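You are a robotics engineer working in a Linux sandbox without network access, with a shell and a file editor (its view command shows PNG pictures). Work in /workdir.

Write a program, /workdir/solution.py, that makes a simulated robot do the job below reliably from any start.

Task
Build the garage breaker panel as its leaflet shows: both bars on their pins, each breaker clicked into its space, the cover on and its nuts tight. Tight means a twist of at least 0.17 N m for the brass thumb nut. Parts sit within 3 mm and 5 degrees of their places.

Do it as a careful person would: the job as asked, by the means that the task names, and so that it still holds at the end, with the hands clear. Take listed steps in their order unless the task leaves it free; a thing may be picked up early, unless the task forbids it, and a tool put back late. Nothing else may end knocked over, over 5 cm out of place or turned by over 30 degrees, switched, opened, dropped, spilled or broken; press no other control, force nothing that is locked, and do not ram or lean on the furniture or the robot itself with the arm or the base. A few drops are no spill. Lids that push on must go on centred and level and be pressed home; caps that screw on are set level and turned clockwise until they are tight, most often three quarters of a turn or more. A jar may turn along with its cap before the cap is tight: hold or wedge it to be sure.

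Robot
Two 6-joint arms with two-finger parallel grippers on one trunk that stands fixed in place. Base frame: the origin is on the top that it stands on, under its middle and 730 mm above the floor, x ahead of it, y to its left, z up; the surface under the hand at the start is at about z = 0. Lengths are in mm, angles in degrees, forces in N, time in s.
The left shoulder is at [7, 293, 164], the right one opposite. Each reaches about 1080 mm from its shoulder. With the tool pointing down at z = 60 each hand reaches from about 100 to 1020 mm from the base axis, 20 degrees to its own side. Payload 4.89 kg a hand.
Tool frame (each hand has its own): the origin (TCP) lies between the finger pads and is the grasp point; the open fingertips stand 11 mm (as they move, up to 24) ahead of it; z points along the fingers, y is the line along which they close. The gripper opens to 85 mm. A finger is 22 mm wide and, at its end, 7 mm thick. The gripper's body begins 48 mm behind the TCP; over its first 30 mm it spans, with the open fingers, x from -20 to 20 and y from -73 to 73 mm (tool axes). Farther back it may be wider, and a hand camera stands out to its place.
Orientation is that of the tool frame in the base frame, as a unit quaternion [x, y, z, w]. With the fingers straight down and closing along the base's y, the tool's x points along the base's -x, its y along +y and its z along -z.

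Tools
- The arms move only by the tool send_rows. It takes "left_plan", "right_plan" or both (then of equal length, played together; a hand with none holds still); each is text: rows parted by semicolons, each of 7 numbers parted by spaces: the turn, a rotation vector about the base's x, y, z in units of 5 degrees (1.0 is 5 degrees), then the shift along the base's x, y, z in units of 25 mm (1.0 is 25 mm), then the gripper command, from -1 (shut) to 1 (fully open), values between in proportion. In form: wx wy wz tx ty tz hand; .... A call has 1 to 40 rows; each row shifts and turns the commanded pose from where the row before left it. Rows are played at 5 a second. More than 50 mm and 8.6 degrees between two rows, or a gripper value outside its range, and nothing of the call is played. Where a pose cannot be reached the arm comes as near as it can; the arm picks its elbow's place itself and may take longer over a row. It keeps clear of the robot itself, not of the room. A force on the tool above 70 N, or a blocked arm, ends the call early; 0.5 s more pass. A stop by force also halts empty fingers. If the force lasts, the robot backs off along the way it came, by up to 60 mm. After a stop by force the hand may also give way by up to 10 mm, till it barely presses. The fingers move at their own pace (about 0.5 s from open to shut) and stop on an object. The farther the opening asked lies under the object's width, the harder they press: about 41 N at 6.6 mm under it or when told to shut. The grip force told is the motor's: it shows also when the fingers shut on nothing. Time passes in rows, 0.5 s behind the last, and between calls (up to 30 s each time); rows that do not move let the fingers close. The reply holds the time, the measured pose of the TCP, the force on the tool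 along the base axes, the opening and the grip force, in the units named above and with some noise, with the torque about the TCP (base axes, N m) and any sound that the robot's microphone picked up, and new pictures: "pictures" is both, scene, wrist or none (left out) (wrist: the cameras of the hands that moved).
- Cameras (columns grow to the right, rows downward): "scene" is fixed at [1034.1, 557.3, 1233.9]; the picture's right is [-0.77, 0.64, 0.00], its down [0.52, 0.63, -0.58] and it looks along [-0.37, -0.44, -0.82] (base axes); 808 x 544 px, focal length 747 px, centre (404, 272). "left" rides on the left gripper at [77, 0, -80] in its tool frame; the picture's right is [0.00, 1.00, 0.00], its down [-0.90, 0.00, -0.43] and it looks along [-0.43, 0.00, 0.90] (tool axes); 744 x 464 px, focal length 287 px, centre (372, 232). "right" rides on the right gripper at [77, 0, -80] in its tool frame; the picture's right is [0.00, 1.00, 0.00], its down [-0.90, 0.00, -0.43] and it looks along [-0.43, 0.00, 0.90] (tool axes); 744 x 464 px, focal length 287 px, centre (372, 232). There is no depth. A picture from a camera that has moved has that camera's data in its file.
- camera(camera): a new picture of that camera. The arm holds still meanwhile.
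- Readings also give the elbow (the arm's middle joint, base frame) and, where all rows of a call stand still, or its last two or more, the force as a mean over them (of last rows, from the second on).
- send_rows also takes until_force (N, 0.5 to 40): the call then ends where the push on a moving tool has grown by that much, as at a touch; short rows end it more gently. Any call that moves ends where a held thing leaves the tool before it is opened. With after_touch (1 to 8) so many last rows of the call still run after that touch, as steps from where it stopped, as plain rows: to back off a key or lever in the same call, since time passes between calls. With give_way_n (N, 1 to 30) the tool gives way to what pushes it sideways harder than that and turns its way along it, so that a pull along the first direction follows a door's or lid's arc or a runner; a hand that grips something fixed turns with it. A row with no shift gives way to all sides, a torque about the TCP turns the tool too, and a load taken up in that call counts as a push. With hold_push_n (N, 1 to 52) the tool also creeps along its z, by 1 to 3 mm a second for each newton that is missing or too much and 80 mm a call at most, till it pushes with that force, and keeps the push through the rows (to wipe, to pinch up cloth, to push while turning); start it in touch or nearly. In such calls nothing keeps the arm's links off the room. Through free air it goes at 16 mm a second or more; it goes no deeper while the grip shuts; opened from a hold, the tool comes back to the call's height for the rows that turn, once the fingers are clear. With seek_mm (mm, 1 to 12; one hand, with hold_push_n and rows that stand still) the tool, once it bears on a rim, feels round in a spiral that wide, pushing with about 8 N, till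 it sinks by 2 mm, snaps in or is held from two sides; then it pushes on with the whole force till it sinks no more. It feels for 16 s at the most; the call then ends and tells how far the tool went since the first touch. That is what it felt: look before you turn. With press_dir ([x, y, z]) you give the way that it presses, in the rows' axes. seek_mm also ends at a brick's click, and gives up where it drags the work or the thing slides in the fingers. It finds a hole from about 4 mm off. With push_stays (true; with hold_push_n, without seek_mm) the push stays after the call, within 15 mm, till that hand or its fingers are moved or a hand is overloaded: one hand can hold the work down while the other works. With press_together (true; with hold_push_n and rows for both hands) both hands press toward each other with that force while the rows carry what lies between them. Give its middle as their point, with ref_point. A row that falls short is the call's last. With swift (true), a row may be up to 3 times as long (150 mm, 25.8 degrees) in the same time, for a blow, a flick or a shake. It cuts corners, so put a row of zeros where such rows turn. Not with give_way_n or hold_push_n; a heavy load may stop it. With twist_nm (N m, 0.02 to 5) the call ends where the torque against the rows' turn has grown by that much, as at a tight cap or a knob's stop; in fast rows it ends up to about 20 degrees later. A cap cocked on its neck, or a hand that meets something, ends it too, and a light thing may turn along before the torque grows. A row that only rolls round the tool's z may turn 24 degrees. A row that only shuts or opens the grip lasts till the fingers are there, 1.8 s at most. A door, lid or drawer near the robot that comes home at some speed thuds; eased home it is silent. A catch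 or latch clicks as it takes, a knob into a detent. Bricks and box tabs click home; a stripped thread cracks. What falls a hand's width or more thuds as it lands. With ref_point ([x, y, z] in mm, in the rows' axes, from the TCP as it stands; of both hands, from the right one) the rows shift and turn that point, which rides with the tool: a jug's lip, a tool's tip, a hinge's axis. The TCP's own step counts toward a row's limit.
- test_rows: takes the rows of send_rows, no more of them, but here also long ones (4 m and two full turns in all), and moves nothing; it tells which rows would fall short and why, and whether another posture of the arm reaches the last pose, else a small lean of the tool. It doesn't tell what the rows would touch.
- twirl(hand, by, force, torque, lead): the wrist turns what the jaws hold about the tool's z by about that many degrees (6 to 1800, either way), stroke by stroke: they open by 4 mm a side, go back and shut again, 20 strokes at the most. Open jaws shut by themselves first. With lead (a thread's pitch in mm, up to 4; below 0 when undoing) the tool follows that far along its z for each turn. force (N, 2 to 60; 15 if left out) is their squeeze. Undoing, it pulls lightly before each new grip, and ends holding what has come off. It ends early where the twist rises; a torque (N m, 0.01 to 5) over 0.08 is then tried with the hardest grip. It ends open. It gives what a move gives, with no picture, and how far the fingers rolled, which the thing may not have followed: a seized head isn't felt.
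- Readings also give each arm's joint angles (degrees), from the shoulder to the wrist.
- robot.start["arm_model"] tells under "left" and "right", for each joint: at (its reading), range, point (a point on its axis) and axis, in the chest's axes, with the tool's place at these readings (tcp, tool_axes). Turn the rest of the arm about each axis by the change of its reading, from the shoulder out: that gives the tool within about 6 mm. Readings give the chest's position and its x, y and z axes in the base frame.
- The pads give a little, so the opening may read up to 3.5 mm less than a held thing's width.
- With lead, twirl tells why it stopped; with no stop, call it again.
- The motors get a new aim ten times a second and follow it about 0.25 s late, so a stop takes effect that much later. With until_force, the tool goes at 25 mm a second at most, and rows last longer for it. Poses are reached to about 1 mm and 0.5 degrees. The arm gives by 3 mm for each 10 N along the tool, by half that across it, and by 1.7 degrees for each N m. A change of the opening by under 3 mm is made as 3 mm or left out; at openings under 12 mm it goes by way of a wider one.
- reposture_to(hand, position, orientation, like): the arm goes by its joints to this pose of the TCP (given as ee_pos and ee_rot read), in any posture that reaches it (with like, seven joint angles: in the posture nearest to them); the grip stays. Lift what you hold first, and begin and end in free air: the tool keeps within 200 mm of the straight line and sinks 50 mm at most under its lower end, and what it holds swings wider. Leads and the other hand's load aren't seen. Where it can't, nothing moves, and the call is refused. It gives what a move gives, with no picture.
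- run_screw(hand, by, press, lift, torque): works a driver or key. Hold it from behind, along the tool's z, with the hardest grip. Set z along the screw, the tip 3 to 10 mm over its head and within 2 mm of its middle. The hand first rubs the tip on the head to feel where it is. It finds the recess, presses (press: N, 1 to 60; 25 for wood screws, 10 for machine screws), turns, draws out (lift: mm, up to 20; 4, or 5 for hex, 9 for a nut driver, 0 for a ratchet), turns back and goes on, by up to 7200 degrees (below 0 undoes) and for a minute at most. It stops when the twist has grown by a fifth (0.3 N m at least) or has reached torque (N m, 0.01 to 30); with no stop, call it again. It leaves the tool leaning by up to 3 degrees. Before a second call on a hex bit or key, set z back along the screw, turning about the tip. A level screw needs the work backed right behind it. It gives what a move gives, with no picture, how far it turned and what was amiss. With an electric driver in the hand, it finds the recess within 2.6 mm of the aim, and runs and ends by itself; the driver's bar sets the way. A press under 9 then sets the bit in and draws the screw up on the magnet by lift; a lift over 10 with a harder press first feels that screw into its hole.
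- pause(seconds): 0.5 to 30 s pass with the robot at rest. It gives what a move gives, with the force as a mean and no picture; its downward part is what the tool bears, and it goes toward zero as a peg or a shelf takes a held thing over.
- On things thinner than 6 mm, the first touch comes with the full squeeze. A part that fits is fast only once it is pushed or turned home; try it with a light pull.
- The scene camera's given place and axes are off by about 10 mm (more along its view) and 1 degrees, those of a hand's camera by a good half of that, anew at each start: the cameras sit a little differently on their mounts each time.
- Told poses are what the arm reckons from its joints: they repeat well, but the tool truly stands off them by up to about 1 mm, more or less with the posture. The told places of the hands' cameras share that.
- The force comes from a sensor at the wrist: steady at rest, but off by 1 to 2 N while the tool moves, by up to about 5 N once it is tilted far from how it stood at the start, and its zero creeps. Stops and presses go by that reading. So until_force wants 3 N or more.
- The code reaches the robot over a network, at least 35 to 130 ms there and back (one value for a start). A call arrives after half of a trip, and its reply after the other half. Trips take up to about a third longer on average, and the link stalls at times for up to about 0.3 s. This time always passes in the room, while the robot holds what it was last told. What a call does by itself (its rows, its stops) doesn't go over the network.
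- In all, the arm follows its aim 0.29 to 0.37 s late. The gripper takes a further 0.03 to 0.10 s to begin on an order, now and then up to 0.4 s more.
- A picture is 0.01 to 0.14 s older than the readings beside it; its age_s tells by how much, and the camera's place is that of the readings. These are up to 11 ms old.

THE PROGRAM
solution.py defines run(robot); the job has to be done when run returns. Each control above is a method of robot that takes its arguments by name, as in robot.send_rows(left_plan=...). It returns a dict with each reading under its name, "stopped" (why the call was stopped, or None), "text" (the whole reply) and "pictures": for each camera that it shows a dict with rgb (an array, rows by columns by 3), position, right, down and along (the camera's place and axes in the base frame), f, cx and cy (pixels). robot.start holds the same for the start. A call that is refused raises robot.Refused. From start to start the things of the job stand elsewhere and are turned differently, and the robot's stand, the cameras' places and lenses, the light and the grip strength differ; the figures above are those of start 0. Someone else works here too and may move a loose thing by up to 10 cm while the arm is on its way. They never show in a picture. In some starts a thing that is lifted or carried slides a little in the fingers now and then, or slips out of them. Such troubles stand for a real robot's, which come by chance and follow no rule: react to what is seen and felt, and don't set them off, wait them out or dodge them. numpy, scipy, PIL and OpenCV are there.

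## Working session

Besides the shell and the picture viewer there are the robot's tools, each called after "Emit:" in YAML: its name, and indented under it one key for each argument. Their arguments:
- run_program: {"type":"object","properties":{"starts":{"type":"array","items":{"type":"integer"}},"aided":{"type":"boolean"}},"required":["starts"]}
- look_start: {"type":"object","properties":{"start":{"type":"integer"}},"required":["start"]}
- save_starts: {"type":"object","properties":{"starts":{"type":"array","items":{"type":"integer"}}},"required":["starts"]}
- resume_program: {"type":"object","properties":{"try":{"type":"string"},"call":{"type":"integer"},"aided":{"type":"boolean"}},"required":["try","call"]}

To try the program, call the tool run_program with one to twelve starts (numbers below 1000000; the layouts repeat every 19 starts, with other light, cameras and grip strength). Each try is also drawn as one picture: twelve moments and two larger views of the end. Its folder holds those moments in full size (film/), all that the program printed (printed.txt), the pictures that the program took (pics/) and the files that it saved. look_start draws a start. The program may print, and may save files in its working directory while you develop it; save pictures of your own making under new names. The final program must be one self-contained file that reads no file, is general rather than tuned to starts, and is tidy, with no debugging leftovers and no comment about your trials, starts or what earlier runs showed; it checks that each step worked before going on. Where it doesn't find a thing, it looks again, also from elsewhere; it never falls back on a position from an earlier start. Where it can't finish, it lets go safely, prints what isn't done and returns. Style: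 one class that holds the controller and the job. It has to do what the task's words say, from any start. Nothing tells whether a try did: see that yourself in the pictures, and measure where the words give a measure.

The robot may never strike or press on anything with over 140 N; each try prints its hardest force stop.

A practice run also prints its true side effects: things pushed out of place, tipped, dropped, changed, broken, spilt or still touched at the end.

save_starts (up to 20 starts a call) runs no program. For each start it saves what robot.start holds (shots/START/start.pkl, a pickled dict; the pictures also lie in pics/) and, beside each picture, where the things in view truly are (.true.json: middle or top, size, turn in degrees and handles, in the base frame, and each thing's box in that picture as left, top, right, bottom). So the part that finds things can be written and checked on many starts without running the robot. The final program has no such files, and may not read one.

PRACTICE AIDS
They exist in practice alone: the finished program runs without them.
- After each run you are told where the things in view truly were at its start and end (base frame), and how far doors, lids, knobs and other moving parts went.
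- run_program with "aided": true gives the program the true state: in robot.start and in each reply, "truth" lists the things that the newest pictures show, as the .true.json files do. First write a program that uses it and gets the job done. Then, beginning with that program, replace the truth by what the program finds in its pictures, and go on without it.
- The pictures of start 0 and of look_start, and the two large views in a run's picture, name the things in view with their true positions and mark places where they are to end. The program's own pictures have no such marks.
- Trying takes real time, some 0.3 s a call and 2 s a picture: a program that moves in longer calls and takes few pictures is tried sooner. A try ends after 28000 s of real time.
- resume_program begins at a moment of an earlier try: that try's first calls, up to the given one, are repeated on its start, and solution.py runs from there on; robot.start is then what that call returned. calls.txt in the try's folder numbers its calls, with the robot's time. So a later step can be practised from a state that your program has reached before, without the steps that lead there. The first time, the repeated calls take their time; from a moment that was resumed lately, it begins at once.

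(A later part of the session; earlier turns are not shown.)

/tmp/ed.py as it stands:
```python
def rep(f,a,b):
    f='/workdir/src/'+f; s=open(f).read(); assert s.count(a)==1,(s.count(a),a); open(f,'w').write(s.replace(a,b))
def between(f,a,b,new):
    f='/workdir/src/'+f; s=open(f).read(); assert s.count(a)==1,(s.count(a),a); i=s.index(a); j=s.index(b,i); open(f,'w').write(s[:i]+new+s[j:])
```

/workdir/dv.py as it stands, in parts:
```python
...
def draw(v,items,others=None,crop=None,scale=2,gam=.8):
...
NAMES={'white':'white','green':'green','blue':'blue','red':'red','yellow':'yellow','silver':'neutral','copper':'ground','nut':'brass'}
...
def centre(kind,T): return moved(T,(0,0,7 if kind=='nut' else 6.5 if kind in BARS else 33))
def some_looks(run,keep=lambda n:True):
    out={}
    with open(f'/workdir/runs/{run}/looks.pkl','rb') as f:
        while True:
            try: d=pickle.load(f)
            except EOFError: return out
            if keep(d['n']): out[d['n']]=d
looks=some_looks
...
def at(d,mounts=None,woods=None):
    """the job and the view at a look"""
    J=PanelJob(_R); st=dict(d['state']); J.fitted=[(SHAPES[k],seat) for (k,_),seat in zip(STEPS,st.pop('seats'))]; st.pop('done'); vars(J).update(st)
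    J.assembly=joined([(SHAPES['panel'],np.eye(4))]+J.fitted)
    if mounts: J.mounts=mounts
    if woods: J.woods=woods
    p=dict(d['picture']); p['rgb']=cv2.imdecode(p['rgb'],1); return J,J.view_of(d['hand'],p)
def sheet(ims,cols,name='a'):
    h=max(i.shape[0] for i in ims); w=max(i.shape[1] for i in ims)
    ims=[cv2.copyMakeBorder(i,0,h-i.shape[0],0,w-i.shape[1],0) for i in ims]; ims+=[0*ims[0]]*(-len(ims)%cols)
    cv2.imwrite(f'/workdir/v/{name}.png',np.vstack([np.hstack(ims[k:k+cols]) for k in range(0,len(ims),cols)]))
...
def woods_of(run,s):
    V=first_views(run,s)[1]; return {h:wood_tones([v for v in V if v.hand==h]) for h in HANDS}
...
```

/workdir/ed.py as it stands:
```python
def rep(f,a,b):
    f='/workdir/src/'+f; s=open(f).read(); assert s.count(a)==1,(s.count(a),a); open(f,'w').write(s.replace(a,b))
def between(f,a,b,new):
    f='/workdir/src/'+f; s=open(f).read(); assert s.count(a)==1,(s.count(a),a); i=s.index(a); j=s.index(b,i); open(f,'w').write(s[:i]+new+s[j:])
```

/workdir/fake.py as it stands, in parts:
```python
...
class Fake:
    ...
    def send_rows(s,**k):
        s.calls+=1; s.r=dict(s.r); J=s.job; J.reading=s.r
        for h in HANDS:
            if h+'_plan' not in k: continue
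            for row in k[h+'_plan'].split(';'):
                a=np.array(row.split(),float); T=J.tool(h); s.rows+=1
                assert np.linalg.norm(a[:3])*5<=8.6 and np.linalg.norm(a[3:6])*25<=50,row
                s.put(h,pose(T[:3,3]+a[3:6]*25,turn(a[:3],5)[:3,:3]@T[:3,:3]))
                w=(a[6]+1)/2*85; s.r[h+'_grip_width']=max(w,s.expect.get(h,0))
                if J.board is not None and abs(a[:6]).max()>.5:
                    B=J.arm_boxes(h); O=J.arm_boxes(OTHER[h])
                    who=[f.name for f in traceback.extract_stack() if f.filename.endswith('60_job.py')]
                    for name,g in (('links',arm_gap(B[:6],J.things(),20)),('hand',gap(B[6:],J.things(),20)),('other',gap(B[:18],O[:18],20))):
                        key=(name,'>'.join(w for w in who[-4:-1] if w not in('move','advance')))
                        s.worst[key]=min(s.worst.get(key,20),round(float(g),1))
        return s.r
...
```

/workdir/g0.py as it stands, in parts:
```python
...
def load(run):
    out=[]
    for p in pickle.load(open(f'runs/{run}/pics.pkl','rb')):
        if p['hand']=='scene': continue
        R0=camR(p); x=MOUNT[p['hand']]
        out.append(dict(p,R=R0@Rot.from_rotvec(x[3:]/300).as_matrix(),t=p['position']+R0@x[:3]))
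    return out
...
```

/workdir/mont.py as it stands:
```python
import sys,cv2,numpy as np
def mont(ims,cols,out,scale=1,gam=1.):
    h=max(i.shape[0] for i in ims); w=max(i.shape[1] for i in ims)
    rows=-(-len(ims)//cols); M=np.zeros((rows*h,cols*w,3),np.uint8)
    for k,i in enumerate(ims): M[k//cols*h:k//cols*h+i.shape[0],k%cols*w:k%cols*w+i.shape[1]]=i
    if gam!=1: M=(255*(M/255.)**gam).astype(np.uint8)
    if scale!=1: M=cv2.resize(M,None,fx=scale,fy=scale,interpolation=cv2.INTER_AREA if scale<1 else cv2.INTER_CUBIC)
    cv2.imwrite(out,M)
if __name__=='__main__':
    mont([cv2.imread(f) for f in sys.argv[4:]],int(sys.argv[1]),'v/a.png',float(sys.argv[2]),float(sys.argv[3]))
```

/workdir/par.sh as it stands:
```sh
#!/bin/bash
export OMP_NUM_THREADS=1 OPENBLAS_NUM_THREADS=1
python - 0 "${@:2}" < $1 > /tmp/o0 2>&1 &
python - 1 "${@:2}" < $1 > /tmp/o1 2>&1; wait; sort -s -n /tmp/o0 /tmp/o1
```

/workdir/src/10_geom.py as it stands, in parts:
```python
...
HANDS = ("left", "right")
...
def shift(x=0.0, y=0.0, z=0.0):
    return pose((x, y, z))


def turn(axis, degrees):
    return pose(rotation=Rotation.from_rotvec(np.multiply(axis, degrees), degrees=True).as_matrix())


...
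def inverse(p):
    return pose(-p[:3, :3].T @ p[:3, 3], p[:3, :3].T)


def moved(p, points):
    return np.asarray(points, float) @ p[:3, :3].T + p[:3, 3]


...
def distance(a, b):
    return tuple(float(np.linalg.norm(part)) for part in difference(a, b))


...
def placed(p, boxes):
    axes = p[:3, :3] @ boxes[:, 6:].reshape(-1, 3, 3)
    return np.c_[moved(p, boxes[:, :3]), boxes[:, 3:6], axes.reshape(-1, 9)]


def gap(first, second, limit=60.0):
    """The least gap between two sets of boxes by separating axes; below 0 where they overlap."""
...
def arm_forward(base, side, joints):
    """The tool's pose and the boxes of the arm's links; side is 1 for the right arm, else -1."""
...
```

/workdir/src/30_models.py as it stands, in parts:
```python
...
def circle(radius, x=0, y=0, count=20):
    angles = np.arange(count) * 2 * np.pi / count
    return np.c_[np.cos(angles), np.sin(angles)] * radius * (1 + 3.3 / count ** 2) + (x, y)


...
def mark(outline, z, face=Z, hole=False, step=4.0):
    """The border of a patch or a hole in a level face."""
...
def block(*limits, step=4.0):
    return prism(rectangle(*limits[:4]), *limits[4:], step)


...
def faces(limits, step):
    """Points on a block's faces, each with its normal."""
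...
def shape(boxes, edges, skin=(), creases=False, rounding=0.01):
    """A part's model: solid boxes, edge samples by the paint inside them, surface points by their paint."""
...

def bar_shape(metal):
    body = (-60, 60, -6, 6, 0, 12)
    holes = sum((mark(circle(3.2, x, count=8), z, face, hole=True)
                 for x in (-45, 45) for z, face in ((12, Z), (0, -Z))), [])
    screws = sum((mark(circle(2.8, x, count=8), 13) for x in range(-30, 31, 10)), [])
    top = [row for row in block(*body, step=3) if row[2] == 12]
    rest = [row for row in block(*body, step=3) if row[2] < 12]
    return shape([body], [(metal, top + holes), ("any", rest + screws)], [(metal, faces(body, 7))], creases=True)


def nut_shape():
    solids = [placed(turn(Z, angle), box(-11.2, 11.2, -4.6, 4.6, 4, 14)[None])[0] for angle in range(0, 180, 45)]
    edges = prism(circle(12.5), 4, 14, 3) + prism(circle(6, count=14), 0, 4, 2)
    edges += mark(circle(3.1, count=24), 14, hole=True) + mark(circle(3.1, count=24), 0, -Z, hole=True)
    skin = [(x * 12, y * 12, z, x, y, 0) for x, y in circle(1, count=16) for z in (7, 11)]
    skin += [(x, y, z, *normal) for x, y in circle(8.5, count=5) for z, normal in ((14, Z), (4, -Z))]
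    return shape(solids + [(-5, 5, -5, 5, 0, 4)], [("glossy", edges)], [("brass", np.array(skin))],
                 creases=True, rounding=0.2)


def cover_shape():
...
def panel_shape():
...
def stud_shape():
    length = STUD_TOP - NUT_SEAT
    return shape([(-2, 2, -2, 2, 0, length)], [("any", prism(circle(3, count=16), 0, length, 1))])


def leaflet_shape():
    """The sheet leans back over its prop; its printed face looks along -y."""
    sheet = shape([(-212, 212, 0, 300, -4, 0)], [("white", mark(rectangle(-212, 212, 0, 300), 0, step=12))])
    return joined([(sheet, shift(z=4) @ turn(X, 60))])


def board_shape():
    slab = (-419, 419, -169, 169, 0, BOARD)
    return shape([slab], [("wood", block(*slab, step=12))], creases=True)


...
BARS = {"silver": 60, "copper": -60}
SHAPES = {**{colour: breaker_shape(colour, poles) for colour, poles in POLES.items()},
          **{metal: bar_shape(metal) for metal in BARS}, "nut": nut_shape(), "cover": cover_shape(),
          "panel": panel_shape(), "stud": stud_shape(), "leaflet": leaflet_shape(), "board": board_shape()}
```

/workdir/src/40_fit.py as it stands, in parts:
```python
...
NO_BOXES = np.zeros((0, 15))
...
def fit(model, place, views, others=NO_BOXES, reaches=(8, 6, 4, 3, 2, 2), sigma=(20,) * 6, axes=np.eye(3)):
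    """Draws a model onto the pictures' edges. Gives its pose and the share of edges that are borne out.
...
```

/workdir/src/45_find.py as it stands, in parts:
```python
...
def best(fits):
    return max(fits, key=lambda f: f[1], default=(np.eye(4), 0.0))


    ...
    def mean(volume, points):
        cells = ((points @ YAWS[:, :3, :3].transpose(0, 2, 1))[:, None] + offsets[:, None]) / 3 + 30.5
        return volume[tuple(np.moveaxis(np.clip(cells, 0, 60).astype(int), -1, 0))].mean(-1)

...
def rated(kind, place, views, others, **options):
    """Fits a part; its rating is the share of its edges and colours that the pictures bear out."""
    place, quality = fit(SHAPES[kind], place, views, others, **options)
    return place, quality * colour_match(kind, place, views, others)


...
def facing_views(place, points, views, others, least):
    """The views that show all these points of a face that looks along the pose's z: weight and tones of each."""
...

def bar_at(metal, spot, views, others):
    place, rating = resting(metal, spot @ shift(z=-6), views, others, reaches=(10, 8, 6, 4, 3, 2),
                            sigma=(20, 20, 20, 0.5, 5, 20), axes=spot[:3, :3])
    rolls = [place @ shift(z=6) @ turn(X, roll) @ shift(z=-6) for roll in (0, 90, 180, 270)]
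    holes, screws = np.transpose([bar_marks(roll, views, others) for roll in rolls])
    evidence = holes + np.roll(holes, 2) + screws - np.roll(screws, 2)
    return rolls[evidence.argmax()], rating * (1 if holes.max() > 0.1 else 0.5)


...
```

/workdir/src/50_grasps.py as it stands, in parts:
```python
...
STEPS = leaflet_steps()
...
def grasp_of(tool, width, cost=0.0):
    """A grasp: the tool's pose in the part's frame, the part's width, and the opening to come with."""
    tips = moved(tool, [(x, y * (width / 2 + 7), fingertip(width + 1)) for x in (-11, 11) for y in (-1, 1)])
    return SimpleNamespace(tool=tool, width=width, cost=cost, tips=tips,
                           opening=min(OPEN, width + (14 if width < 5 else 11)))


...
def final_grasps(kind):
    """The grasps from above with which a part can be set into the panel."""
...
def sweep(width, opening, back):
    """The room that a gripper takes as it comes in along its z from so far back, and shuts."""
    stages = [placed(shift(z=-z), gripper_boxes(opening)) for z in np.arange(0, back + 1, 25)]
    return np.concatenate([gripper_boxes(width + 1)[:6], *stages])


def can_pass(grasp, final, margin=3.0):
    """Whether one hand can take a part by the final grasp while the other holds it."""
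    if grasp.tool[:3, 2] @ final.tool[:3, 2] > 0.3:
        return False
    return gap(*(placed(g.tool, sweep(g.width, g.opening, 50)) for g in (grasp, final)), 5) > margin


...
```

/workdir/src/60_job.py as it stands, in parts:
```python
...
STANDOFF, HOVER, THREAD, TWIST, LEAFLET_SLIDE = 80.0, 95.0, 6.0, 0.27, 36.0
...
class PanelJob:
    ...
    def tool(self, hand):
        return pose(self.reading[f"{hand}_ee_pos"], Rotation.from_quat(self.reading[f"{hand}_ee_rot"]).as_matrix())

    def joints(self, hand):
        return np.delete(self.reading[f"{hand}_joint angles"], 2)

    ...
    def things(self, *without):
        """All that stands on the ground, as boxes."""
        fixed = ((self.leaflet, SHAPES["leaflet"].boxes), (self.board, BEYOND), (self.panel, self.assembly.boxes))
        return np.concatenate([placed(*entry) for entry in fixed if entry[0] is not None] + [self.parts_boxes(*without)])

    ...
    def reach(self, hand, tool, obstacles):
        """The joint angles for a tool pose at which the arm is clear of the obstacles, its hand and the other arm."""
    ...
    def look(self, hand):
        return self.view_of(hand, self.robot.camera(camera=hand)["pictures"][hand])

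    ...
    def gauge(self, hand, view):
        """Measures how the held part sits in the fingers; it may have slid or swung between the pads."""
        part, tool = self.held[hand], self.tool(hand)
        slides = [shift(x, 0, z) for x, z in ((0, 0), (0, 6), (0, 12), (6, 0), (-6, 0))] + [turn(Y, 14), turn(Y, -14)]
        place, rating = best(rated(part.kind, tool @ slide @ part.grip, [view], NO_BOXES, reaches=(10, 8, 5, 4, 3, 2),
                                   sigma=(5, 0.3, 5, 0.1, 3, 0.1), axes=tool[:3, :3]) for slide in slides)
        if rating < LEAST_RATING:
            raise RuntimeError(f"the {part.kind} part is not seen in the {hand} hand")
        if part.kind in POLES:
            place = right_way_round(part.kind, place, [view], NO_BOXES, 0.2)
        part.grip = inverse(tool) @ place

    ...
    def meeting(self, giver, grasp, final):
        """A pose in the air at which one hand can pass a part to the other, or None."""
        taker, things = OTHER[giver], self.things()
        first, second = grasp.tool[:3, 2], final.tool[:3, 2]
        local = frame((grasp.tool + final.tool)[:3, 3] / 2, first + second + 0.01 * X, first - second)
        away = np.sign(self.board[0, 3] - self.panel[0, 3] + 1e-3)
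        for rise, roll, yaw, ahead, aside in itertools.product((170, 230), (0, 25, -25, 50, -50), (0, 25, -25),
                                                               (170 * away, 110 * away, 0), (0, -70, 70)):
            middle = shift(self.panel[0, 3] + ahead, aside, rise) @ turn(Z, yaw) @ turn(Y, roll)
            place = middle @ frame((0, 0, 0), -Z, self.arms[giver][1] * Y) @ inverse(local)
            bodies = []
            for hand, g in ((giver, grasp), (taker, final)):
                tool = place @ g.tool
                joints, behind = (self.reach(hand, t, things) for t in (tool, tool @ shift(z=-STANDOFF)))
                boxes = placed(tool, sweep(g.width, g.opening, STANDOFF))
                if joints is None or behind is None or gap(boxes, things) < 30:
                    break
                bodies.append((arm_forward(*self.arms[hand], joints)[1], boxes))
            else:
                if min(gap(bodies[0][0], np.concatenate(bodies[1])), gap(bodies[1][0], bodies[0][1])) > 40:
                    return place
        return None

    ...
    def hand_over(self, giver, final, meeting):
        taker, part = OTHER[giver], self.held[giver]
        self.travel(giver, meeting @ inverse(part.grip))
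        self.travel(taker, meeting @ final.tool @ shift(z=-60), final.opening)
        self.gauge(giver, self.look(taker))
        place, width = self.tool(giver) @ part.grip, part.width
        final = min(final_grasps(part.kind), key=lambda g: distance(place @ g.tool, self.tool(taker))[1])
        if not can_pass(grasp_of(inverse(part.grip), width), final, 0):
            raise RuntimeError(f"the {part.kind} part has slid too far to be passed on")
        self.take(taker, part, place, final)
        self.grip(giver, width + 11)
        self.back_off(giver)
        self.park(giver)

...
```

```bash
cd /workdir && cut -c1-200 runs/018_start26/log.txt; cat > /tmp/t.py <<'E'
from fake import *
L=some_looks('018_start26'); ims=[]
for n,d in L.items():
    J,v=at(d); P=[(SHAPES[p.kind],J.tool(h)@p.grip) for h,p in J.held.items() if p]
    ims.append(draw(v,P,scale=1.1))
sheet(ims,2)
E
python - < /tmp/t.py
```

```text
PLAN call 141 step 1 copper copper right HANDOVER cost 8.4 part [ 511.7 -169.    32.     8.6  172.    -0.6] w 12 tilt 37
142 325 carry_out>pick>travel  r 12  [ 603.  -177.9  112.5] F [-0.9 -0.9  0.8] M 0.09 -0.20 0.02 w 22.8 
143 carry_out>pick>look CAM r
     rated review blue 0.68 moved [-0.3 -0.1  0.   0.   0.   0.2] truth-est [ 0.5  1.3 -0.5]
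     rated review copper 0.56 moved [-0.1  0.1 -0.   0.   0.   0. ] truth-est [-0.5  1.   0.4]
144 329 carry_out>pick>take  r 10 7 [ 554.6 -173.4   49.4] F [-0.4 -0.5  0.6] M 0.05 -0.11 0.05 w 22.8 
145 330 carry_out>pick>take>grip  r 2  [ 554.7 -173.5   49.6] F [-1.  -1.2  1.8] M 0.05 -0.21 0.04 w 12.0 
146 332 carry_out>lift  r 3 18 [ 554.3 -173.6   64.2] F [-0.8 -0.5 -1.5] M 0.06 -0.13 0.02 w 12.0 
147 334 carry_out>lift  r 6  [ 555.5 -173.6  144.3] F [-1.  -0.4 -1.9] M 0.05 -0.13 0.04 w 12.0 
148 339 carry_out>hand_over>travel  r 23  [474.5 -27.3 183.7] F [-0.5 -3.2  0.5] M -0.22 -0.03 -0.10 w 12.0 
149 344 carry_out>hand_over>travel  l 17  [473.7  82.2 179.5] F [ 4.3  0.7 -0.3] M -0.11 0.23 -0.62 w 23.5 
150 carry_out>hand_over>look CAM l
     gauge copper moved(tool axes) [ 5.1  0.2 -8.1  0.  14.  -0. ] truth-est [-0.1  8.6  2.7]
151 348 carry_out>hand_over>take  l 10 7 [474.8  17.1 147.7] F [ 4.8  1.1 -0.7] M -0.21 0.07 -0.73 w 23.5  the left upper arm leant on something, up to 6 N
152 349 carry_out>hand_over>take>grip  l 2  [474.6  17.1 147.7] F [3.7 0.3 0.4] M -0.22 0.07 -0.77 w 12.0  the left upper arm leant on something, up to 6 N
153 351 carry_out>hand_over>grip  r 2  [474.6 -27.3 183.6] F [-0.3 -3.   1.9] M -0.20 -0.01 -0.06 w 23.2 
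154 352 carry_out>hand_over>back_off  r 5  [ 474.  -101.   215.2] F [ 0.  -2.7  1.9] M -0.22 0.01 -0.07 w 23.2 
155 357 carry_out>hand_over>park>travel  r 17  [ 450.2 -410.1  379.6] F [-0.1 -0.1 -0.3] M 0.01 0.01 -0.04 w 23.2 
156 366 carry_out>lower>travel  l 40  [630.7 294.5 406. ] F [ 0.   1.9 -1.4] M -0.23 -0.01 -0.07 w 12.0 
157 370 carry_out>lower>travel  l 20  [534.    9.  133.2] F [-0.3  0.9 -1.5] M -0.13 -0.04 0.03 w 12.0 
158 carry_out>lower>look CAM l
     gauge copper moved(tool axes) [ -0.5  -1.1  -7.9  -0.  -13.1  -0. ] truth-est [ 1.2  0.6 -1.1]
     fit sight 37 0.51 moved [-0.9  0.6  0.1 -0.   0.  -0. ]
159 374 carry_out>lower>feel_in  l 8 9 [535.5   5.8  74.8] F [-0.2  1.3 -0.9] M -0.20 -0.08 0.02 w 12.0 
160 377 carry_out>lower>feel_in  l 12 6 [534.9   5.1  60.6] F [-0.6  1.1  1.7] M -0.14 -0.11 0.01 w 12.0 stopped in row 12 (left hand): the force on the tool changed by as much as was asked; the comma
161 378 carry_out>release>grip  l 2  [534.9   5.1  60.5] F [-0.7  1.3 -0.4] M -0.16 -0.13 0.00 w 16.0 
162 380 confirm>back_off  l 5  [534.6 -13.3 138.6] F [-1.3  1.1 -0.8] M -0.10 -0.20 -0.06 w 16.0 
163 confirm>look CAM l
     fit sight 37 0.54 moved [-0.6  0.7  0.  -0.   0.  -0.1]
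     rated confirm copper 0.53 moved [-0.1 -0.3 -0.2  0.   0.  -0. ] truth-est [1.2 0.6 0.7]
164 384 let_go>park>travel  l 16  [449.9 410.2 380. ] F [ 0.2  0.2 -0.3] M 0.02 0.00 -0.01 w 16.0 
```

View /workdir/v/a.png

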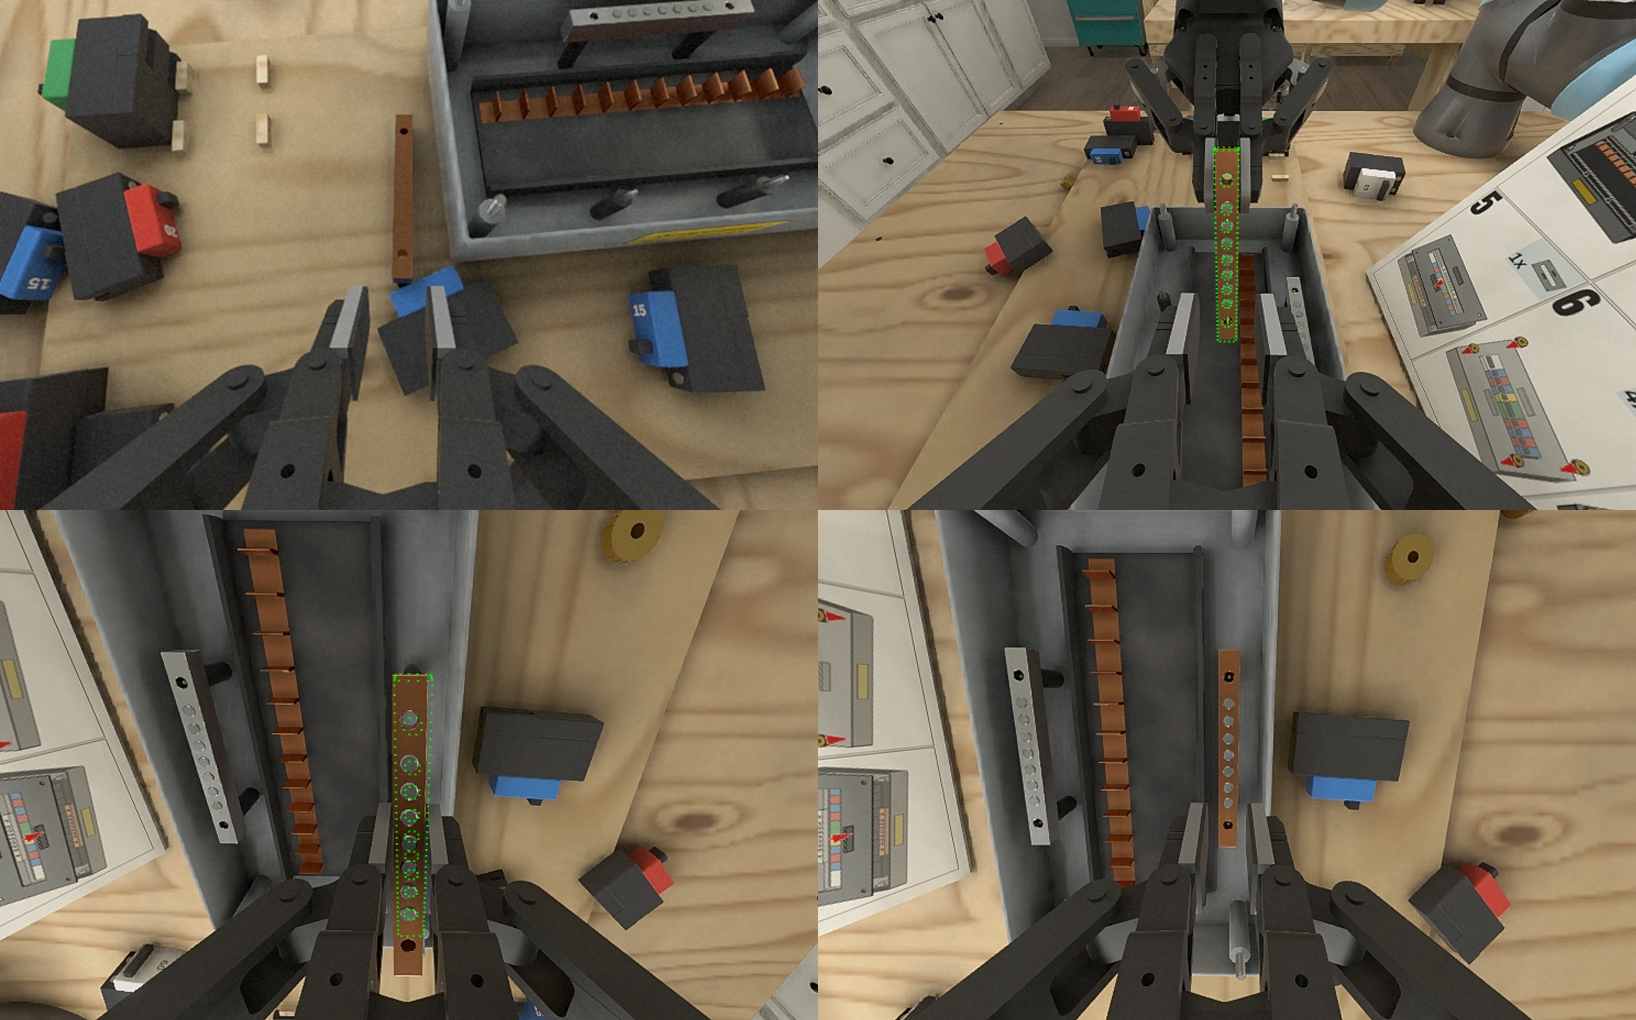

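```bash
cd /workdir && grep -h "leant" runs/01[3468]_*/log.txt | cut -c1-220; cat > /tmp/p.py <<'E'
from dv import *
import sys,dv
runs=['018_start26']+[os.path.basename(r) for r in sorted(glob.glob('/workdir/runs/016_*'))]+['013_start9','014_start18','014_start14','014_start0','014_start11']
rows=[]
for run in runs[int(sys.argv[1])::2]:
    W=woods_of(run[:3],int(run[9:])) if run<'016' else None
    with open(f'/workdir/runs/{run}/looks.pkl','rb') as f:
        while True:
            try: d=pickle.load(f)
            except EOFError: break
            last=d['stack'].split('>')[-2]
            if last not in('lower','hand_over','set_down'): continue
            J,v=at(d,woods=W)
            h=[h for h in HANDS if J.held[h]][0]; part=J.held[h]; kind=part.kind; tool=J.tool(h)
            slides = [shift(x, 0, z) for x, z in ((0, 0), (0, 6), (0, 12), (6, 0), (-6, 0))] + [turn(Y, 14), turn(Y, -14)]
            F=[rated(kind, tool @ slide @ part.grip, [v], NO_BOXES, reaches=(10, 8, 5, 4, 3, 2),sigma=(5, 0.3, 5, 0.1, 3, 0.1), axes=tool[:3, :3]) for slide in slides]
            mid=lambda T: moved(T,(0,0,10)) if kind=='cover' else centre(kind,T)
            C=[np.array(t['centre']) for t in d['truth'] if t['name'].startswith(NAMES.get(kind,'panel cover'))]
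            err=lambda T: min([np.linalg.norm(c-mid(T)) for c in C],default=99)
            k=int(np.argmax([q for T,q in F])); dd=distance(F[0][0],F[k][0]); d0=distance(tool@part.grip,F[k][0])
            if dd[0]>2 or dd[1]>3 or d0[0]>4 or d0[1]>5: print(0,run,d['n'],last,kind,'k',k,'q %.2f vs %.2f'%(F[0][1],F[k][1]),'apart %.1f %.1f'%dd,'slid %.1f %.1f'%d0,'err %.1f vs %.1f'%(err(F[0][0]),err(F[k][0])),flush=True)
E
./par.sh /tmp/p.py
```

```text
151 348 carry_out>hand_over>take  l 10 7 [474.8  17.1 147.7] F [ 4.8  1.1 -0.7] M -0.21 0.07 -0.73 w 23.5  the left upper arm leant on something, up to 6 N
152 349 carry_out>hand_over>take>grip  l 2  [474.6  17.1 147.7] F [3.7 0.3 0.4] M -0.22 0.07 -0.77 w 12.0  the left upper arm leant on something, up to 6 N
0 018_start26 150 hand_over copper k 5 q 0.31 vs 0.32 apart 8.9 13.7 slid 9.6 14.0 err 1.3 vs 9.0
0 018_start26 158 lower copper k 6 q 0.30 vs 0.48 apart 9.2 9.5 slid 8.0 13.1 err 8.2 vs 1.7
0 016_start36 304 lower cover k 6 q 0.34 vs 0.36 apart 2.3 0.1 slid 3.4 0.1 err 1.5 vs 2.4
0 016_start36 411 set_down nut k 5 q 0.18 vs 0.21 apart 5.0 11.6 slid 6.5 12.8 err 1.4 vs 6.6
0 013_start9 44 lower silver k 1 q 0.33 vs 0.34 apart 2.1 1.5 slid 3.5 0.8 err 2.6 vs 4.0
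0 013_start9 173 hand_over blue k 5 q 0.38 vs 0.41 apart 5.2 6.6 slid 5.3 0.7 err 1.6 vs 1.2
0 013_start9 180 lower blue k 1 q 0.45 vs 0.46 apart 0.1 0.0 slid 5.1 2.1 err 3.2 vs 3.3
0 013_start9 243 hand_over blue k 4 q 0.56 vs 0.56 apart 0.3 0.0 slid 5.8 0.3 err 1.7 vs 1.4
0 013_start9 273 lower yellow k 3 q 0.43 vs 0.43 apart 0.1 0.1 slid 4.1 0.6 err 3.3 vs 3.4
0 013_start9 288 hand_over green k 0 q 0.36 vs 0.36 apart 0.0 0.0 slid 5.0 0.0 err 1.0 vs 1.0
0 013_start9 405 hand_over red k 3 q 0.31 vs 0.32 apart 0.1 0.0 slid 5.0 0.0 err 0.6 vs 0.6
0 013_start9 492 hand_over blue k 3 q 0.55 vs 0.55 apart 0.3 0.0 slid 4.6 0.5 err 1.5 vs 1.2
0 014_start11 178 lower green k 2 q 0.50 vs 0.50 apart 0.1 0.0 slid 7.8 3.1 err 1.0 vs 1.0
0 014_start11 224 lower blue k 3 q 0.51 vs 0.51 apart 0.0 0.0 slid 5.9 1.6 err 0.9 vs 0.9
0 014_start11 258 hand_over red k 3 q 0.39 vs 0.43 apart 0.2 0.0 slid 1.8 5.0 err 0.9 vs 0.9
0 014_start11 302 lower cover k 6 q 0.42 vs 0.43 apart 2.4 0.0 slid 2.5 0.2 err 1.0 vs 3.2
0 016_start28 88 hand_over blue k 5 q 0.34 vs 0.45 apart 5.3 5.9 slid 3.2 3.3 err 1.6 vs 0.4
0 016_start28 132 lower blue k 3 q 0.46 vs 0.46 apart 0.1 0.1 slid 4.6 2.5 err 1.3 vs 1.3
0 016_start28 284 lower cover k 6 q 0.44 vs 0.44 apart 2.4 0.0 slid 3.0 0.2 err 1.0 vs 3.3
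0 016_start32 302 lower blue k 3 q 0.51 vs 0.51 apart 0.0 0.0 slid 4.1 1.7 err 1.2 vs 1.2
0 014_start18 383 set_down white k 5 q 0.53 vs 0.54 apart 0.0 0.7 slid 4.0 4.9 err 0.7 vs 0.6
0 014_start0 138 lower red k 1 q 0.46 vs 0.46 apart 0.1 0.0 slid 4.1 3.6 err 0.8 vs 0.9
```

```bash
cd /workdir && cat > /tmp/t.py <<'E'
from ed import *
rep('60_job.py','''        place, rating = best(rated(part.kind, tool @ slide @ part.grip, [view], NO_BOXES, reaches=(10, 8, 5, 4, 3, 2),
                                   sigma=(5, 0.3, 5, 0.1, 3, 0.1), axes=tool[:3, :3]) for slide in slides)
''','''        fits = [rated(part.kind, tool @ slide @ part.grip, [view], NO_BOXES, reaches=(10, 8, 5, 4, 3, 2),
                      sigma=(5, 0.3, 5, 0.1, 3, 0.1), axes=tool[:3, :3]) for slide in slides]
        place, rating = max(fits, key=lambda f: f[1] / (1 + np.dot(distance(f[0], tool @ part.grip), (0.03, 0.01))))
''')
E
python - < /tmp/t.py
cat > /tmp/t.py <<'E'
from dv import *
def amp(place,views,others,half=25):
    along=np.arange(-half,half+.1)
    out=[]
    for w,p in facing_views(place, moved(place, np.c_[along, 0 * along, 0 * along + 12.5]), views, others, 0.5):
        s=(p-p.mean(0)).T@np.exp(2j*np.pi*along/10)/len(along)
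        o=[np.linalg.norm((p-p.mean(0)).T@np.exp(2j*np.pi*along/P)/len(along)) for P in (7,16)]
        out.append('%.2f:%.3f(%.3f %.3f)'%(w,np.linalg.norm(s),*o))
    return out
flip=lambda T,a: T@shift(z=6)@turn(X,a)@shift(z=-6)
L=some_looks('018_start26')
J,v=at(L[143]); p=[p for p in J.loose if p.kind=='copper'][0]; print('under',amp(flip(p.place,180),[v],NO_BOXES))
J,v=at(L[150]); p=J.held['right']; print('top',amp(J.tool('right')@p.grip,[v],NO_BOXES))
for r in sorted(glob.glob('/workdir/runs/016_*')):
    L=some_looks(os.path.basename(r),lambda n:n<75); o=[]; S=[]
    for n,d in L.items():
        if 'pick' in d['stack']:
            J,v=at(d)
            if len(J.fitted)<2:
                k=STEPS[len(J.fitted)][0]; p=[p for p in J.loose if p.kind==k][0]; T=rated(k,p.place,[v],NO_BOXES,sigma=(8,8,.2,.2,.2,8))[0]; o+=[k,amp(T,[v],NO_BOXES)]
    print(r[-2:],*o)
E
python - < /tmp/t.py
```

```text
under ['0.53:0.015(0.007 0.010)']
top ['0.64:0.203(0.015 0.021)']
22 silver ['0.81:0.017(0.019 0.026)'] silver ['0.68:0.033(0.004 0.007)'] copper ['0.69:0.220(0.037 0.015)']
26 silver ['0.72:0.030(0.010 0.005)'] copper ['0.72:0.200(0.021 0.024)']
28 silver ['0.72:0.036(0.004 0.018)'] copper ['0.72:0.194(0.014 0.013)']
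31 silver ['0.66:0.025(0.011 0.006)'] copper ['0.66:0.182(0.024 0.019)']
32 silver ['0.69:0.036(0.003 0.015)'] copper ['0.68:0.185(0.026 0.024)']
34 silver ['0.69:0.016(0.005 0.012)'] copper ['0.68:0.201(0.015 0.012)']
35 silver ['0.67:0.035(0.008 0.009)'] copper ['0.65:0.223(0.023 0.015)'] copper ['0.69:0.220(0.022 0.010)']
36 silver ['0.94:0.009(0.016 0.016)'] silver ['0.71:0.035(0.005 0.011)'] copper ['0.73:0.195(0.014 0.012)']
37 silver ['0.74:0.030(0.005 0.015)'] copper ['0.74:0.234(0.052 0.037)']
```

```bash
cd /workdir && cat > /tmp/t.py <<'E'
from dv import *
SC=shape([(-1,1,-1,1,0,1)],[("any",sum((mark(circle(2.8,x,count=8),13) for x in range(-30,31,10)),[]))])
def amp(place,views,others,half=25):
    along=np.arange(-half,half+.1,.5)
    out=[]
    for w,p in facing_views(place, moved(place, np.c_[along, 0 * along, 0 * along + 12.5]), views, others, 0.5):
        o=[np.linalg.norm((p-p.mean(0)).T@np.exp(2j*np.pi*along/P)/len(along)) for P in (10,5,7)]
        out.append('%.3f %.3f (%.3f)'%(*o,))
    return out+['q%.2f'%fit(SC,place,views,others,(3,2,2),(1,1,.01,.01,.01,.01))[1]]
flip=lambda T,a: T@shift(z=6)@turn(X,a)@shift(z=-6)
L=some_looks('018_start26'); ims=[]
J,v=at(L[143]); p=[p for p in J.loose if p.kind=='copper'][0]; print('under',amp(flip(p.place,180),[v],NO_BOXES))
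J,v=at(L[150]); p=J.held['right']; print('top',amp(J.tool('right')@p.grip,[v],NO_BOXES))
for r in sorted(glob.glob('/workdir/runs/016_*')):
    L=some_looks(os.path.basename(r),lambda n:n<75); o=[]; S=[]
    for n,d in L.items():
        if 'pick' in d['stack']:
            J,v=at(d)
            if len(J.fitted)<1:
                k=STEPS[len(J.fitted)][0]; p=[p for p in J.loose if p.kind==k][0]; T=rated(k,p.place,[v],NO_BOXES,sigma=(8,8,.2,.2,.2,8))[0]; o+=[k,amp(T,[v],NO_BOXES)]
                ims.append(draw(v,[],crop=(T[:3,3],200),scale=2.5)[:,130:270])
    print(r[-2:],*o)
sheet(ims,12)
E
python - < /tmp/t.py
```

```text
under ['0.015 0.006 (0.007)', 'q0.04']
top ['0.203 0.086 (0.012)', 'q0.50']
22 silver ['0.017 0.017 (0.019)', 'q0.26'] silver ['0.033 0.034 (0.004)', 'q0.33']
26 silver ['0.029 0.009 (0.009)', 'q0.22']
28 silver ['0.035 0.009 (0.004)', 'q0.30']
31 silver ['0.025 0.010 (0.012)', 'q0.18']
32 silver ['0.036 0.013 (0.003)', 'q0.24']
34 silver ['0.017 0.011 (0.005)', 'q0.18']
35 silver ['0.034 0.034 (0.007)', 'q0.35']
36 silver ['0.010 0.014 (0.016)', 'q0.18'] silver ['0.036 0.025 (0.005)', 'q0.21']
37 silver ['0.031 0.032 (0.005)', 'q0.29']
```

```bash
cd /workdir && cat > /tmp/t.py <<'E'
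from ed import *
between('30_models.py','def bar_shape(metal):','def nut_shape','''BAR = (-60, 60, -6, 6, 0, 12)
SCREWS = sum((mark(circle(2.8, x, count=8), 13) for x in range(-30, 31, 10)), [])


def bar_shape(metal):
    holes = sum((mark(circle(3.2, x, count=8), z, face, hole=True)
                 for x in (-45, 45) for z, face in ((12, Z), (0, -Z))), [])
    top = [row for row in block(*BAR, step=3) if row[2] == 12]
    rest = [row for row in block(*BAR, step=3) if row[2] < 12]
    return shape([BAR], [(metal, top + holes), ("any", rest + SCREWS)], [(metal, faces(BAR, 7))], creases=True)


''')
rep('30_models.py','''          **{metal: bar_shape(metal) for metal in BARS}, "nut": nut_shape(), "cover": cover_shape(),
          "panel": panel_shape(), "stud": stud_shape(), "leaflet": leaflet_shape(), "board": board_shape()}''',
'''          **{metal: bar_shape(metal) for metal in BARS}, "screws": shape([BAR], [("any", SCREWS)]),
          "nut": nut_shape(), "cover": cover_shape(), "panel": panel_shape(), "stud": stud_shape(),
          "leaflet": leaflet_shape(), "board": board_shape()}''')
rep('60_job.py','''        self.gauge(giver, self.look(taker))
        place, width = self.tool(giver) @ part.grip, part.width
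        final = min(final_grasps(part.kind), key=lambda g: distance(place @ g.tool, self.tool(taker))[1])
        if not can_pass(grasp_of(inverse(part.grip), width), final, 0):
            raise RuntimeError(f"the {part.kind} part has slid too far to be passed on")
''','''        view = self.look(taker)
        self.gauge(giver, view)
        place, width = self.tool(giver) @ part.grip, part.width
        if part.kind in BARS and not shows_screws(place, view):
            raise RuntimeError(f"the {part.kind} bar is held the wrong way up")
        final = min(final_grasps(part.kind), key=lambda g: distance(place @ g.tool, self.tool(taker))[1])
        if (not can_pass(grasp_of(inverse(part.grip), width), final, 0)
                or self.reach(taker, place @ final.tool, self.things()) is None):
            raise RuntimeError(f"the {part.kind} part has slid too far to be passed on")
''')
rep('45_find.py','''def bar_at(''','''def shows_screws(place, view):
    """Whether a close view shows screw heads on the face of a bar that should bear them."""
    return fit(SHAPES["screws"], place, [view], reaches=(3, 2, 2), sigma=(1, 1) + (0.01,) * 4, axes=place[:3, :3])[1] > 0.1


def bar_at(''')
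rep('60_job.py','''                joints, behind = (self.reach(hand, t, things) for t in (tool, tool @ shift(z=-STANDOFF)))
                boxes = placed(tool, sweep(g.width, g.opening, STANDOFF))
                if joints is None or behind is None or gap(boxes, things) < 30:
                    break
                bodies.append((arm_forward(*self.arms[hand], joints)[1], boxes))
''','''                joints = [self.reach(hand, t, things) for t in (tool, tool @ shift(z=-STANDOFF), shift(z=-25) @ tool)]
                boxes = placed(tool, sweep(g.width, g.opening, STANDOFF))
                if any(j is None for j in joints) or gap(boxes, things) < 30:
                    break
                bodies.append((arm_forward(*self.arms[hand], joints[0])[1], boxes))
''')
E
python - < /tmp/t.py; cat plan_test.txt; cp plan_test.txt /tmp/p.py; time ./par.sh /tmp/p.py | cut -c1-420
```

```text
from fake import *
import sys
S=[int(a) for a in sys.argv[2:]] or list(range(19))
for s in S[int(sys.argv[1])::2]: play(s)
0 OK 24s rows 2150 calls 250 pics 60 sil:r t0 c1 0s; cop:r t0 c1 0s; whi:rH t0 c1 3s; blu:r t0 c1 0s; red:rH t0 c1 2s; blu:rH t0 c1 2s; yel:rH t0 c1 2s; gre:rH t0 c1 3s; red:rH t0 c1 0s; blu:rH t0 c1 0s; red:rH t0 c2 0s; blu:rH t9 c2 0s; cov:l t0 c1 0s; nut:l t0 c1 1s; nut:l t0 c1 0s; nut:l t0 c1 0s; nut:l t0 c1 0s {}
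1 OK 28s rows 2410 calls 284 pics 74 sil:r t0 c1 0s; cop:rA t0 c6 4s; cop:l t0 c1 0s; whi:rH t4 c4 3s; blu:r t0 c1 0s; red:rH t0 c2 3s; blu:rH t0 c1 2s; yel:rA t15 c9 3s; yel:rH t0 c2 0s; gre:r t0 c1 0s; red:rH t15 c4 0s; blu:rH t0 c1 0s; red:rH t0 c5 0s; blu:lH t13 c2 0s; cov:l t0 c1 0s; nut:l t0 c1 0s; nut:l t0 c1 0s; nut:l t0 c2 0s; nut:rA t4 c3 1s; nut:r t0 c1 0s {}
2 OK 21s rows 2619 calls 297 pics 82 sil:r t0 c4 0s; cop:r t0 c1 0s; whi:rH t0 c1 0s; blu:rH t0 c1 1s; red:r t0 c1 0s; blu:rH t0 c2 0s; yel:rH t15 c1 0s; gre:rH t1 c2 0s; red:rH t0 c1 0s; blu:rH t0 c2 0s; red:rH t0 c1 0s; blu:rH t0 c2 0s; cov:l t0 c1 0s; nut:r t0 c1 1s; nut:r t0 c2 1s; nut:rA t15 c3 4s; nut:r t0 c1 0s; nut NONE 1s; nut:lA t4 c2 0s; SLIDE -36; nut:lA t4 c2 0s; nut:l t0 c1 0s {('hand', 'make_room>slide
3 OK 15s rows 2160 calls 257 pics 64 sil:rA t0 c3 4s; sil:r t0 c1 0s; cop:r t0 c1 0s; whi:r t0 c1 0s; blu:rH t0 c1 0s; red:rH t0 c1 0s; blu:rH t0 c1 0s; yel:rH t3 c1 0s; gre:r t0 c1 0s; red:rH t0 c1 0s; blu:rH t0 c1 0s; red:rH t4 c2 0s; blu:rH t13 c2 0s; cov:l t0 c1 0s; nut:r t0 c1 1s; nut:l t0 c1 0s; nut:l t0 c1 0s; nut:l t0 c1 0s {}
4 OK 22s rows 2285 calls 263 pics 71 sil:r t0 c1 0s; cop:r t0 c1 0s; white NONE 4s; white NONE 4s; whi:rH t0 c1 0s; SLIDE 36; whi:rH t0 c1 0s; blu:r t0 c1 0s; red:rH t2 c1 0s; blu:rH t0 c1 0s; yel:rH t2 c3 0s; gre:r t0 c1 0s; red:rH t0 c1 0s; blu:rH t0 c1 0s; red:rH t0 c2 0s; blu:rH t0 c1 0s; cov:l t0 c1 0s; nut:r t0 c1 1s; nut:l t0 c1 0s; nut:l t0 c2 0s; nut:l t0 c1 0s {('hand', 'make_room>slide_leaflet'): -19.3}
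5 OK 13s rows 2227 calls 254 pics 64 sil:r t0 c1 0s; cop:r t0 c1 0s; whi:rH t0 c1 0s; blu:r t0 c1 0s; red:rH t0 c2 0s; blu:rH t0 c1 0s; yel:rH t16 c3 0s; gre:r t0 c1 0s; red:rH t0 c1 0s; blu:lH t0 c2 0s; red:rH t15 c2 0s; blu:rH t3 c3 0s; cov:l t0 c1 0s; nut:l t0 c1 0s; nut:l t0 c1 0s; nut:l t0 c1 0s; nut:lA t4 c3 0s; nut:r t0 c1 0s {}
6 OK 16s rows 2617 calls 290 pics 75 sil:l t0 c1 0s; cop:l t0 c1 0s; whi:lH t5 c2 0s; blu:lH t0 c1 1s; red:l t0 c1 0s; blu:lH t0 c1 0s; yel:lH t17 c2 0s; gre:lH t0 c1 0s; red:rH t0 c1 0s; blu:lH t0 c1 0s; red:lH t15 c3 0s; blu:lH t0 c2 0s; cov:r t0 c1 0s; nut:l t0 c1 0s; nut:r t0 c1 0s; nut:rA t15 c3 1s; nut:r t0 c1 0s; nut:rA t60 c12 0s; nut:lA t60 c5 0s; nut:l t0 c1 0s {}
7 OK 18s rows 2500 calls 294 pics 79 sil:r t0 c1 0s; cop:r t0 c1 0s; whi:r t0 c1 0s; blu:rH t0 c1 1s; red:r t0 c1 0s; blu:rH t0 c1 0s; yel:rH t1 c1 0s; gre:rH t0 c1 3s; red:rH t0 c1 0s; blu:lH t0 c2 0s; red:rH t13 c2 0s; blu:rA t6 c8 1s; blu:rH t0 c1 0s; cov:l t0 c1 0s; nut:l t0 c1 0s; nut:l t0 c1 0s; nut:rA t4 c2 1s; nut:r t0 c1 0s; nut:lA t15 c9 0s; nut:lA t30 c5 0s; nut:l t0 c1 0s {}
8 OK 31s rows 2347 calls 270 pics 69 sil:r t0 c1 0s; cop:r t0 c1 0s; whi:rH t0 c1 0s; blu:rH t0 c1 1s; red:r t0 c1 0s; blu:rH t0 c2 0s; yel:rH t16 c3 0s; gre:r t0 c1 0s; red:rH t0 c1 0s; blu:rH t14 c2 0s; red:rH t15 c2 0s; blu:rH t24 c4 0s; cov:l t0 c1 0s; nut:r t0 c1 1s; nut:r t0 c2 1s; nut:rA t4 c2 8s; nut:r t0 c1 1s; nut:rA t45 c5 8s; nut:l t0 c1 0s {('hand', 'carry_out>lift'): -0.6}
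9 OK 13s rows 2106 calls 248 pics 60 sil:r t0 c1 0s; cop:r t0 c1 0s; whi:rH t4 c1 0s; blu:rH t2 c1 0s; red:r t0 c2 0s; blu:rH t0 c1 0s; yel:rH t0 c2 0s; gre:lH t16 c5 1s; red:rH t0 c2 0s; blu:rH t0 c1 0s; red:rH t16 c3 0s; blu:rH t3 c2 0s; cov:l t0 c1 0s; nut:l t0 c1 1s; nut:l t0 c1 0s; nut:l t0 c1 0s; nut:l t0 c1 0s {}
10 OK 19s rows 2608 calls 313 pics 81 sil:r t0 c1 0s; cop:r t0 c1 0s; whi:rH t0 c1 0s; blu:rH t0 c1 1s; red:rH t0 c1 0s; blu:rH t0 c1 1s; yel>blu:rA t15 c8 2s; yel:rA t17 c9 1s; yel:rH t0 c2 0s; gre:rH t0 c1 0s; red:rH t0 c1 0s; blu:rH t0 c1 0s; red:rH t15 c2 0s; blu:rA t11 c9 1s; blu:rH t0 c1 0s; cov:l t0 c1 0s; nut:l t0 c1 0s; nut:r t0 c1 0s; nut:r t0 c2 0s; nut:lA t30 c4 1s; nut:r t0 c1 0s {}
11 OK 21s rows 2553 calls 294 pics 75 sil:r t0 c1 0s; cop:r t0 c1 0s; whi:rH t0 c1 0s; blu:r t0 c1 0s; red:rH t16 c2 1s; blu:rH t0 c1 0s; yel:rH t0 c1 0s; gre:rH t0 c4 0s; red:rH t0 c2 1s; blu:rH t0 c2 0s; red:rA t19 c9 1s; red:rH t0 c1 0s; blu:rH t18 c2 0s; cov:l t0 c1 0s; nut:r t0 c1 1s; nut:l t0 c1 1s; nut:rA t30 c4 5s; nut:r t0 c1 0s; nut:rA t30 c5 0s; nut:r t0 c1 0s {}
12 OK 42s rows 2698 calls 305 pics 80 sil:r t0 c1 0s; cop:r t0 c1 0s; whi:rH t0 c1 0s; blu:r t0 c1 0s; red:rH t0 c1 0s; blu:rH t0 c2 0s; yel:rH t0 c1 0s; gre:rH t13 c4 1s; red:rH t0 c1 0s; blu:rH t4 c2 0s; red:rH t13 c3 0s; blu:rA t16 c9 1s; blu:rH t0 c1 0s; cov:l t0 c1 0s; nut:r t0 c1 0s; nut:lA t15 c3 9s; nut:l t0 c1 0s; nut:lA t14 c4 9s; nut:l t0 c2 0s; nut:lA t60 c6 8s; nut:l t0 c1 0s {}
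13 OK 10s rows 1935 calls 234 pics 58 sil:r t0 c1 0s; cop:r t0 c1 0s; whi:r t0 c1 0s; blu:r t0 c1 0s; red:rH t0 c1 0s; blu:r t0 c1 0s; yel:rH t4 c2 0s; gre:rH t0 c1 0s; red:rH t0 c1 0s; blu:lH t0 c1 0s; red:rH t14 c2 0s; blu:rH t14 c3 0s; cov:l t0 c1 0s; nut:r t0 c1 1s; nut:l t0 c1 0s; nut:l t0 c1 0s; nut:l t0 c1 0s {('hand', 'carry_out>lift'): 2.7}
14 OK 25s rows 2738 calls 314 pics 87 sil:r t0 c1 0s; cop:rA t0 c3 4s; cop:r t0 c2 0s; whi:rH t0 c3 0s; blu:rH t0 c1 1s; red:rH t0 c1 1s; blu:rH t0 c1 0s; yel:rA t18 c9 1s; yel:rH t0 c1 0s; gre:r t0 c1 0s; red:rA t19 c9 2s; red:rH t0 c1 0s; blu:rH t0 c1 0s; red NONE 2s; red NONE 1s; red:rH t6 c2 0s; SLIDE 36; red:rH t6 c2 0s; blu:rH t15 c2 0s; cov:l t0 c1 0s; nut:r t0 c1 1s; nut:l t0 c1 0s; nut:r t0 c1 0s; nut:l t0 c
15 OK 12s rows 2333 calls 270 pics 69 sil:r t0 c1 0s; cop:r t0 c1 0s; whi:rH t0 c1 0s; blu:r t0 c1 0s; red:rH t0 c1 0s; blu:rH t11 c2 0s; yel:rH t8 c2 0s; gre:r t0 c1 0s; red:rH t13 c2 0s; blu:rH t14 c3 0s; red:rH t2 c2 0s; blu:lH t0 c4 0s; cov:l t0 c1 0s; nut:r t0 c1 0s; nut:l t0 c1 0s; nut:l t0 c1 0s; nut:lA t0 c6 0s; nut:lA t30 c5 0s; nut:l t0 c1 0s {}
16 OK 10s rows 1990 calls 246 pics 59 sil:r t0 c1 0s; cop:r t0 c4 0s; whi:r t0 c1 0s; blu:r t0 c1 0s; red:rH t0 c1 0s; blu:rH t0 c1 0s; yel:rH t0 c1 0s; gre:rH t0 c1 0s; red:rH t0 c1 0s; blu:rH t0 c1 0s; red:rH t14 c2 0s; blu:rH t14 c2 0s; cov:l t0 c1 0s; nut:r t0 c1 1s; nut:l t0 c1 0s; nut:r t0 c1 0s; nut:l t0 c1 0s {}
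17 OK 13s rows 2326 calls 267 pics 65 sil:rA t0 c6 0s; sil:l t0 c2 0s; cop:r t0 c1 0s; whi:rH t0 c1 0s; blu:r t0 c1 0s; red:rH t0 c1 0s; blu:rH t0 c1 0s; yel:rH t0 c1 0s; gre:rH t18 c2 0s; red:rH t16 c1 0s; blu:rH t0 c1 0s; red:rH t0 c2 0s; blu:rH t0 c1 0s; cov:l t0 c1 0s; nut:r t0 c1 1s; nut:l t0 c1 0s; nut:l t0 c1 0s; nut:l t0 c1 0s {}
18 OK 15s rows 2787 calls 316 pics 84 sil:r t0 c1 0s; cop:r t0 c2 0s; whi:rH t0 c1 0s; blu:r t0 c1 0s; red:r t0 c1 0s; blu:lH t0 c1 0s; yel:rH t0 c2 0s; gre:rH t0 c1 0s; red:rH t0 c1 0s; blu:rH t0 c1 0s; red:rA t13 c8 1s; red:rH t0 c1 0s; blu:rH t30 c6 0s; cov:l t0 c1 0s; nut:r t0 c1 0s; nut:l t0 c1 0s; nut:rA t15 c6 1s; nut:rA t30 c6 0s; nut:l t0 c1 0s; nut:rA t60 c13 0s; nut:lA t30 c6 0s; nut:r t0 c1 0s {}
real	3m43.920s
user	6m5.816s
sys	0m0.377s
```

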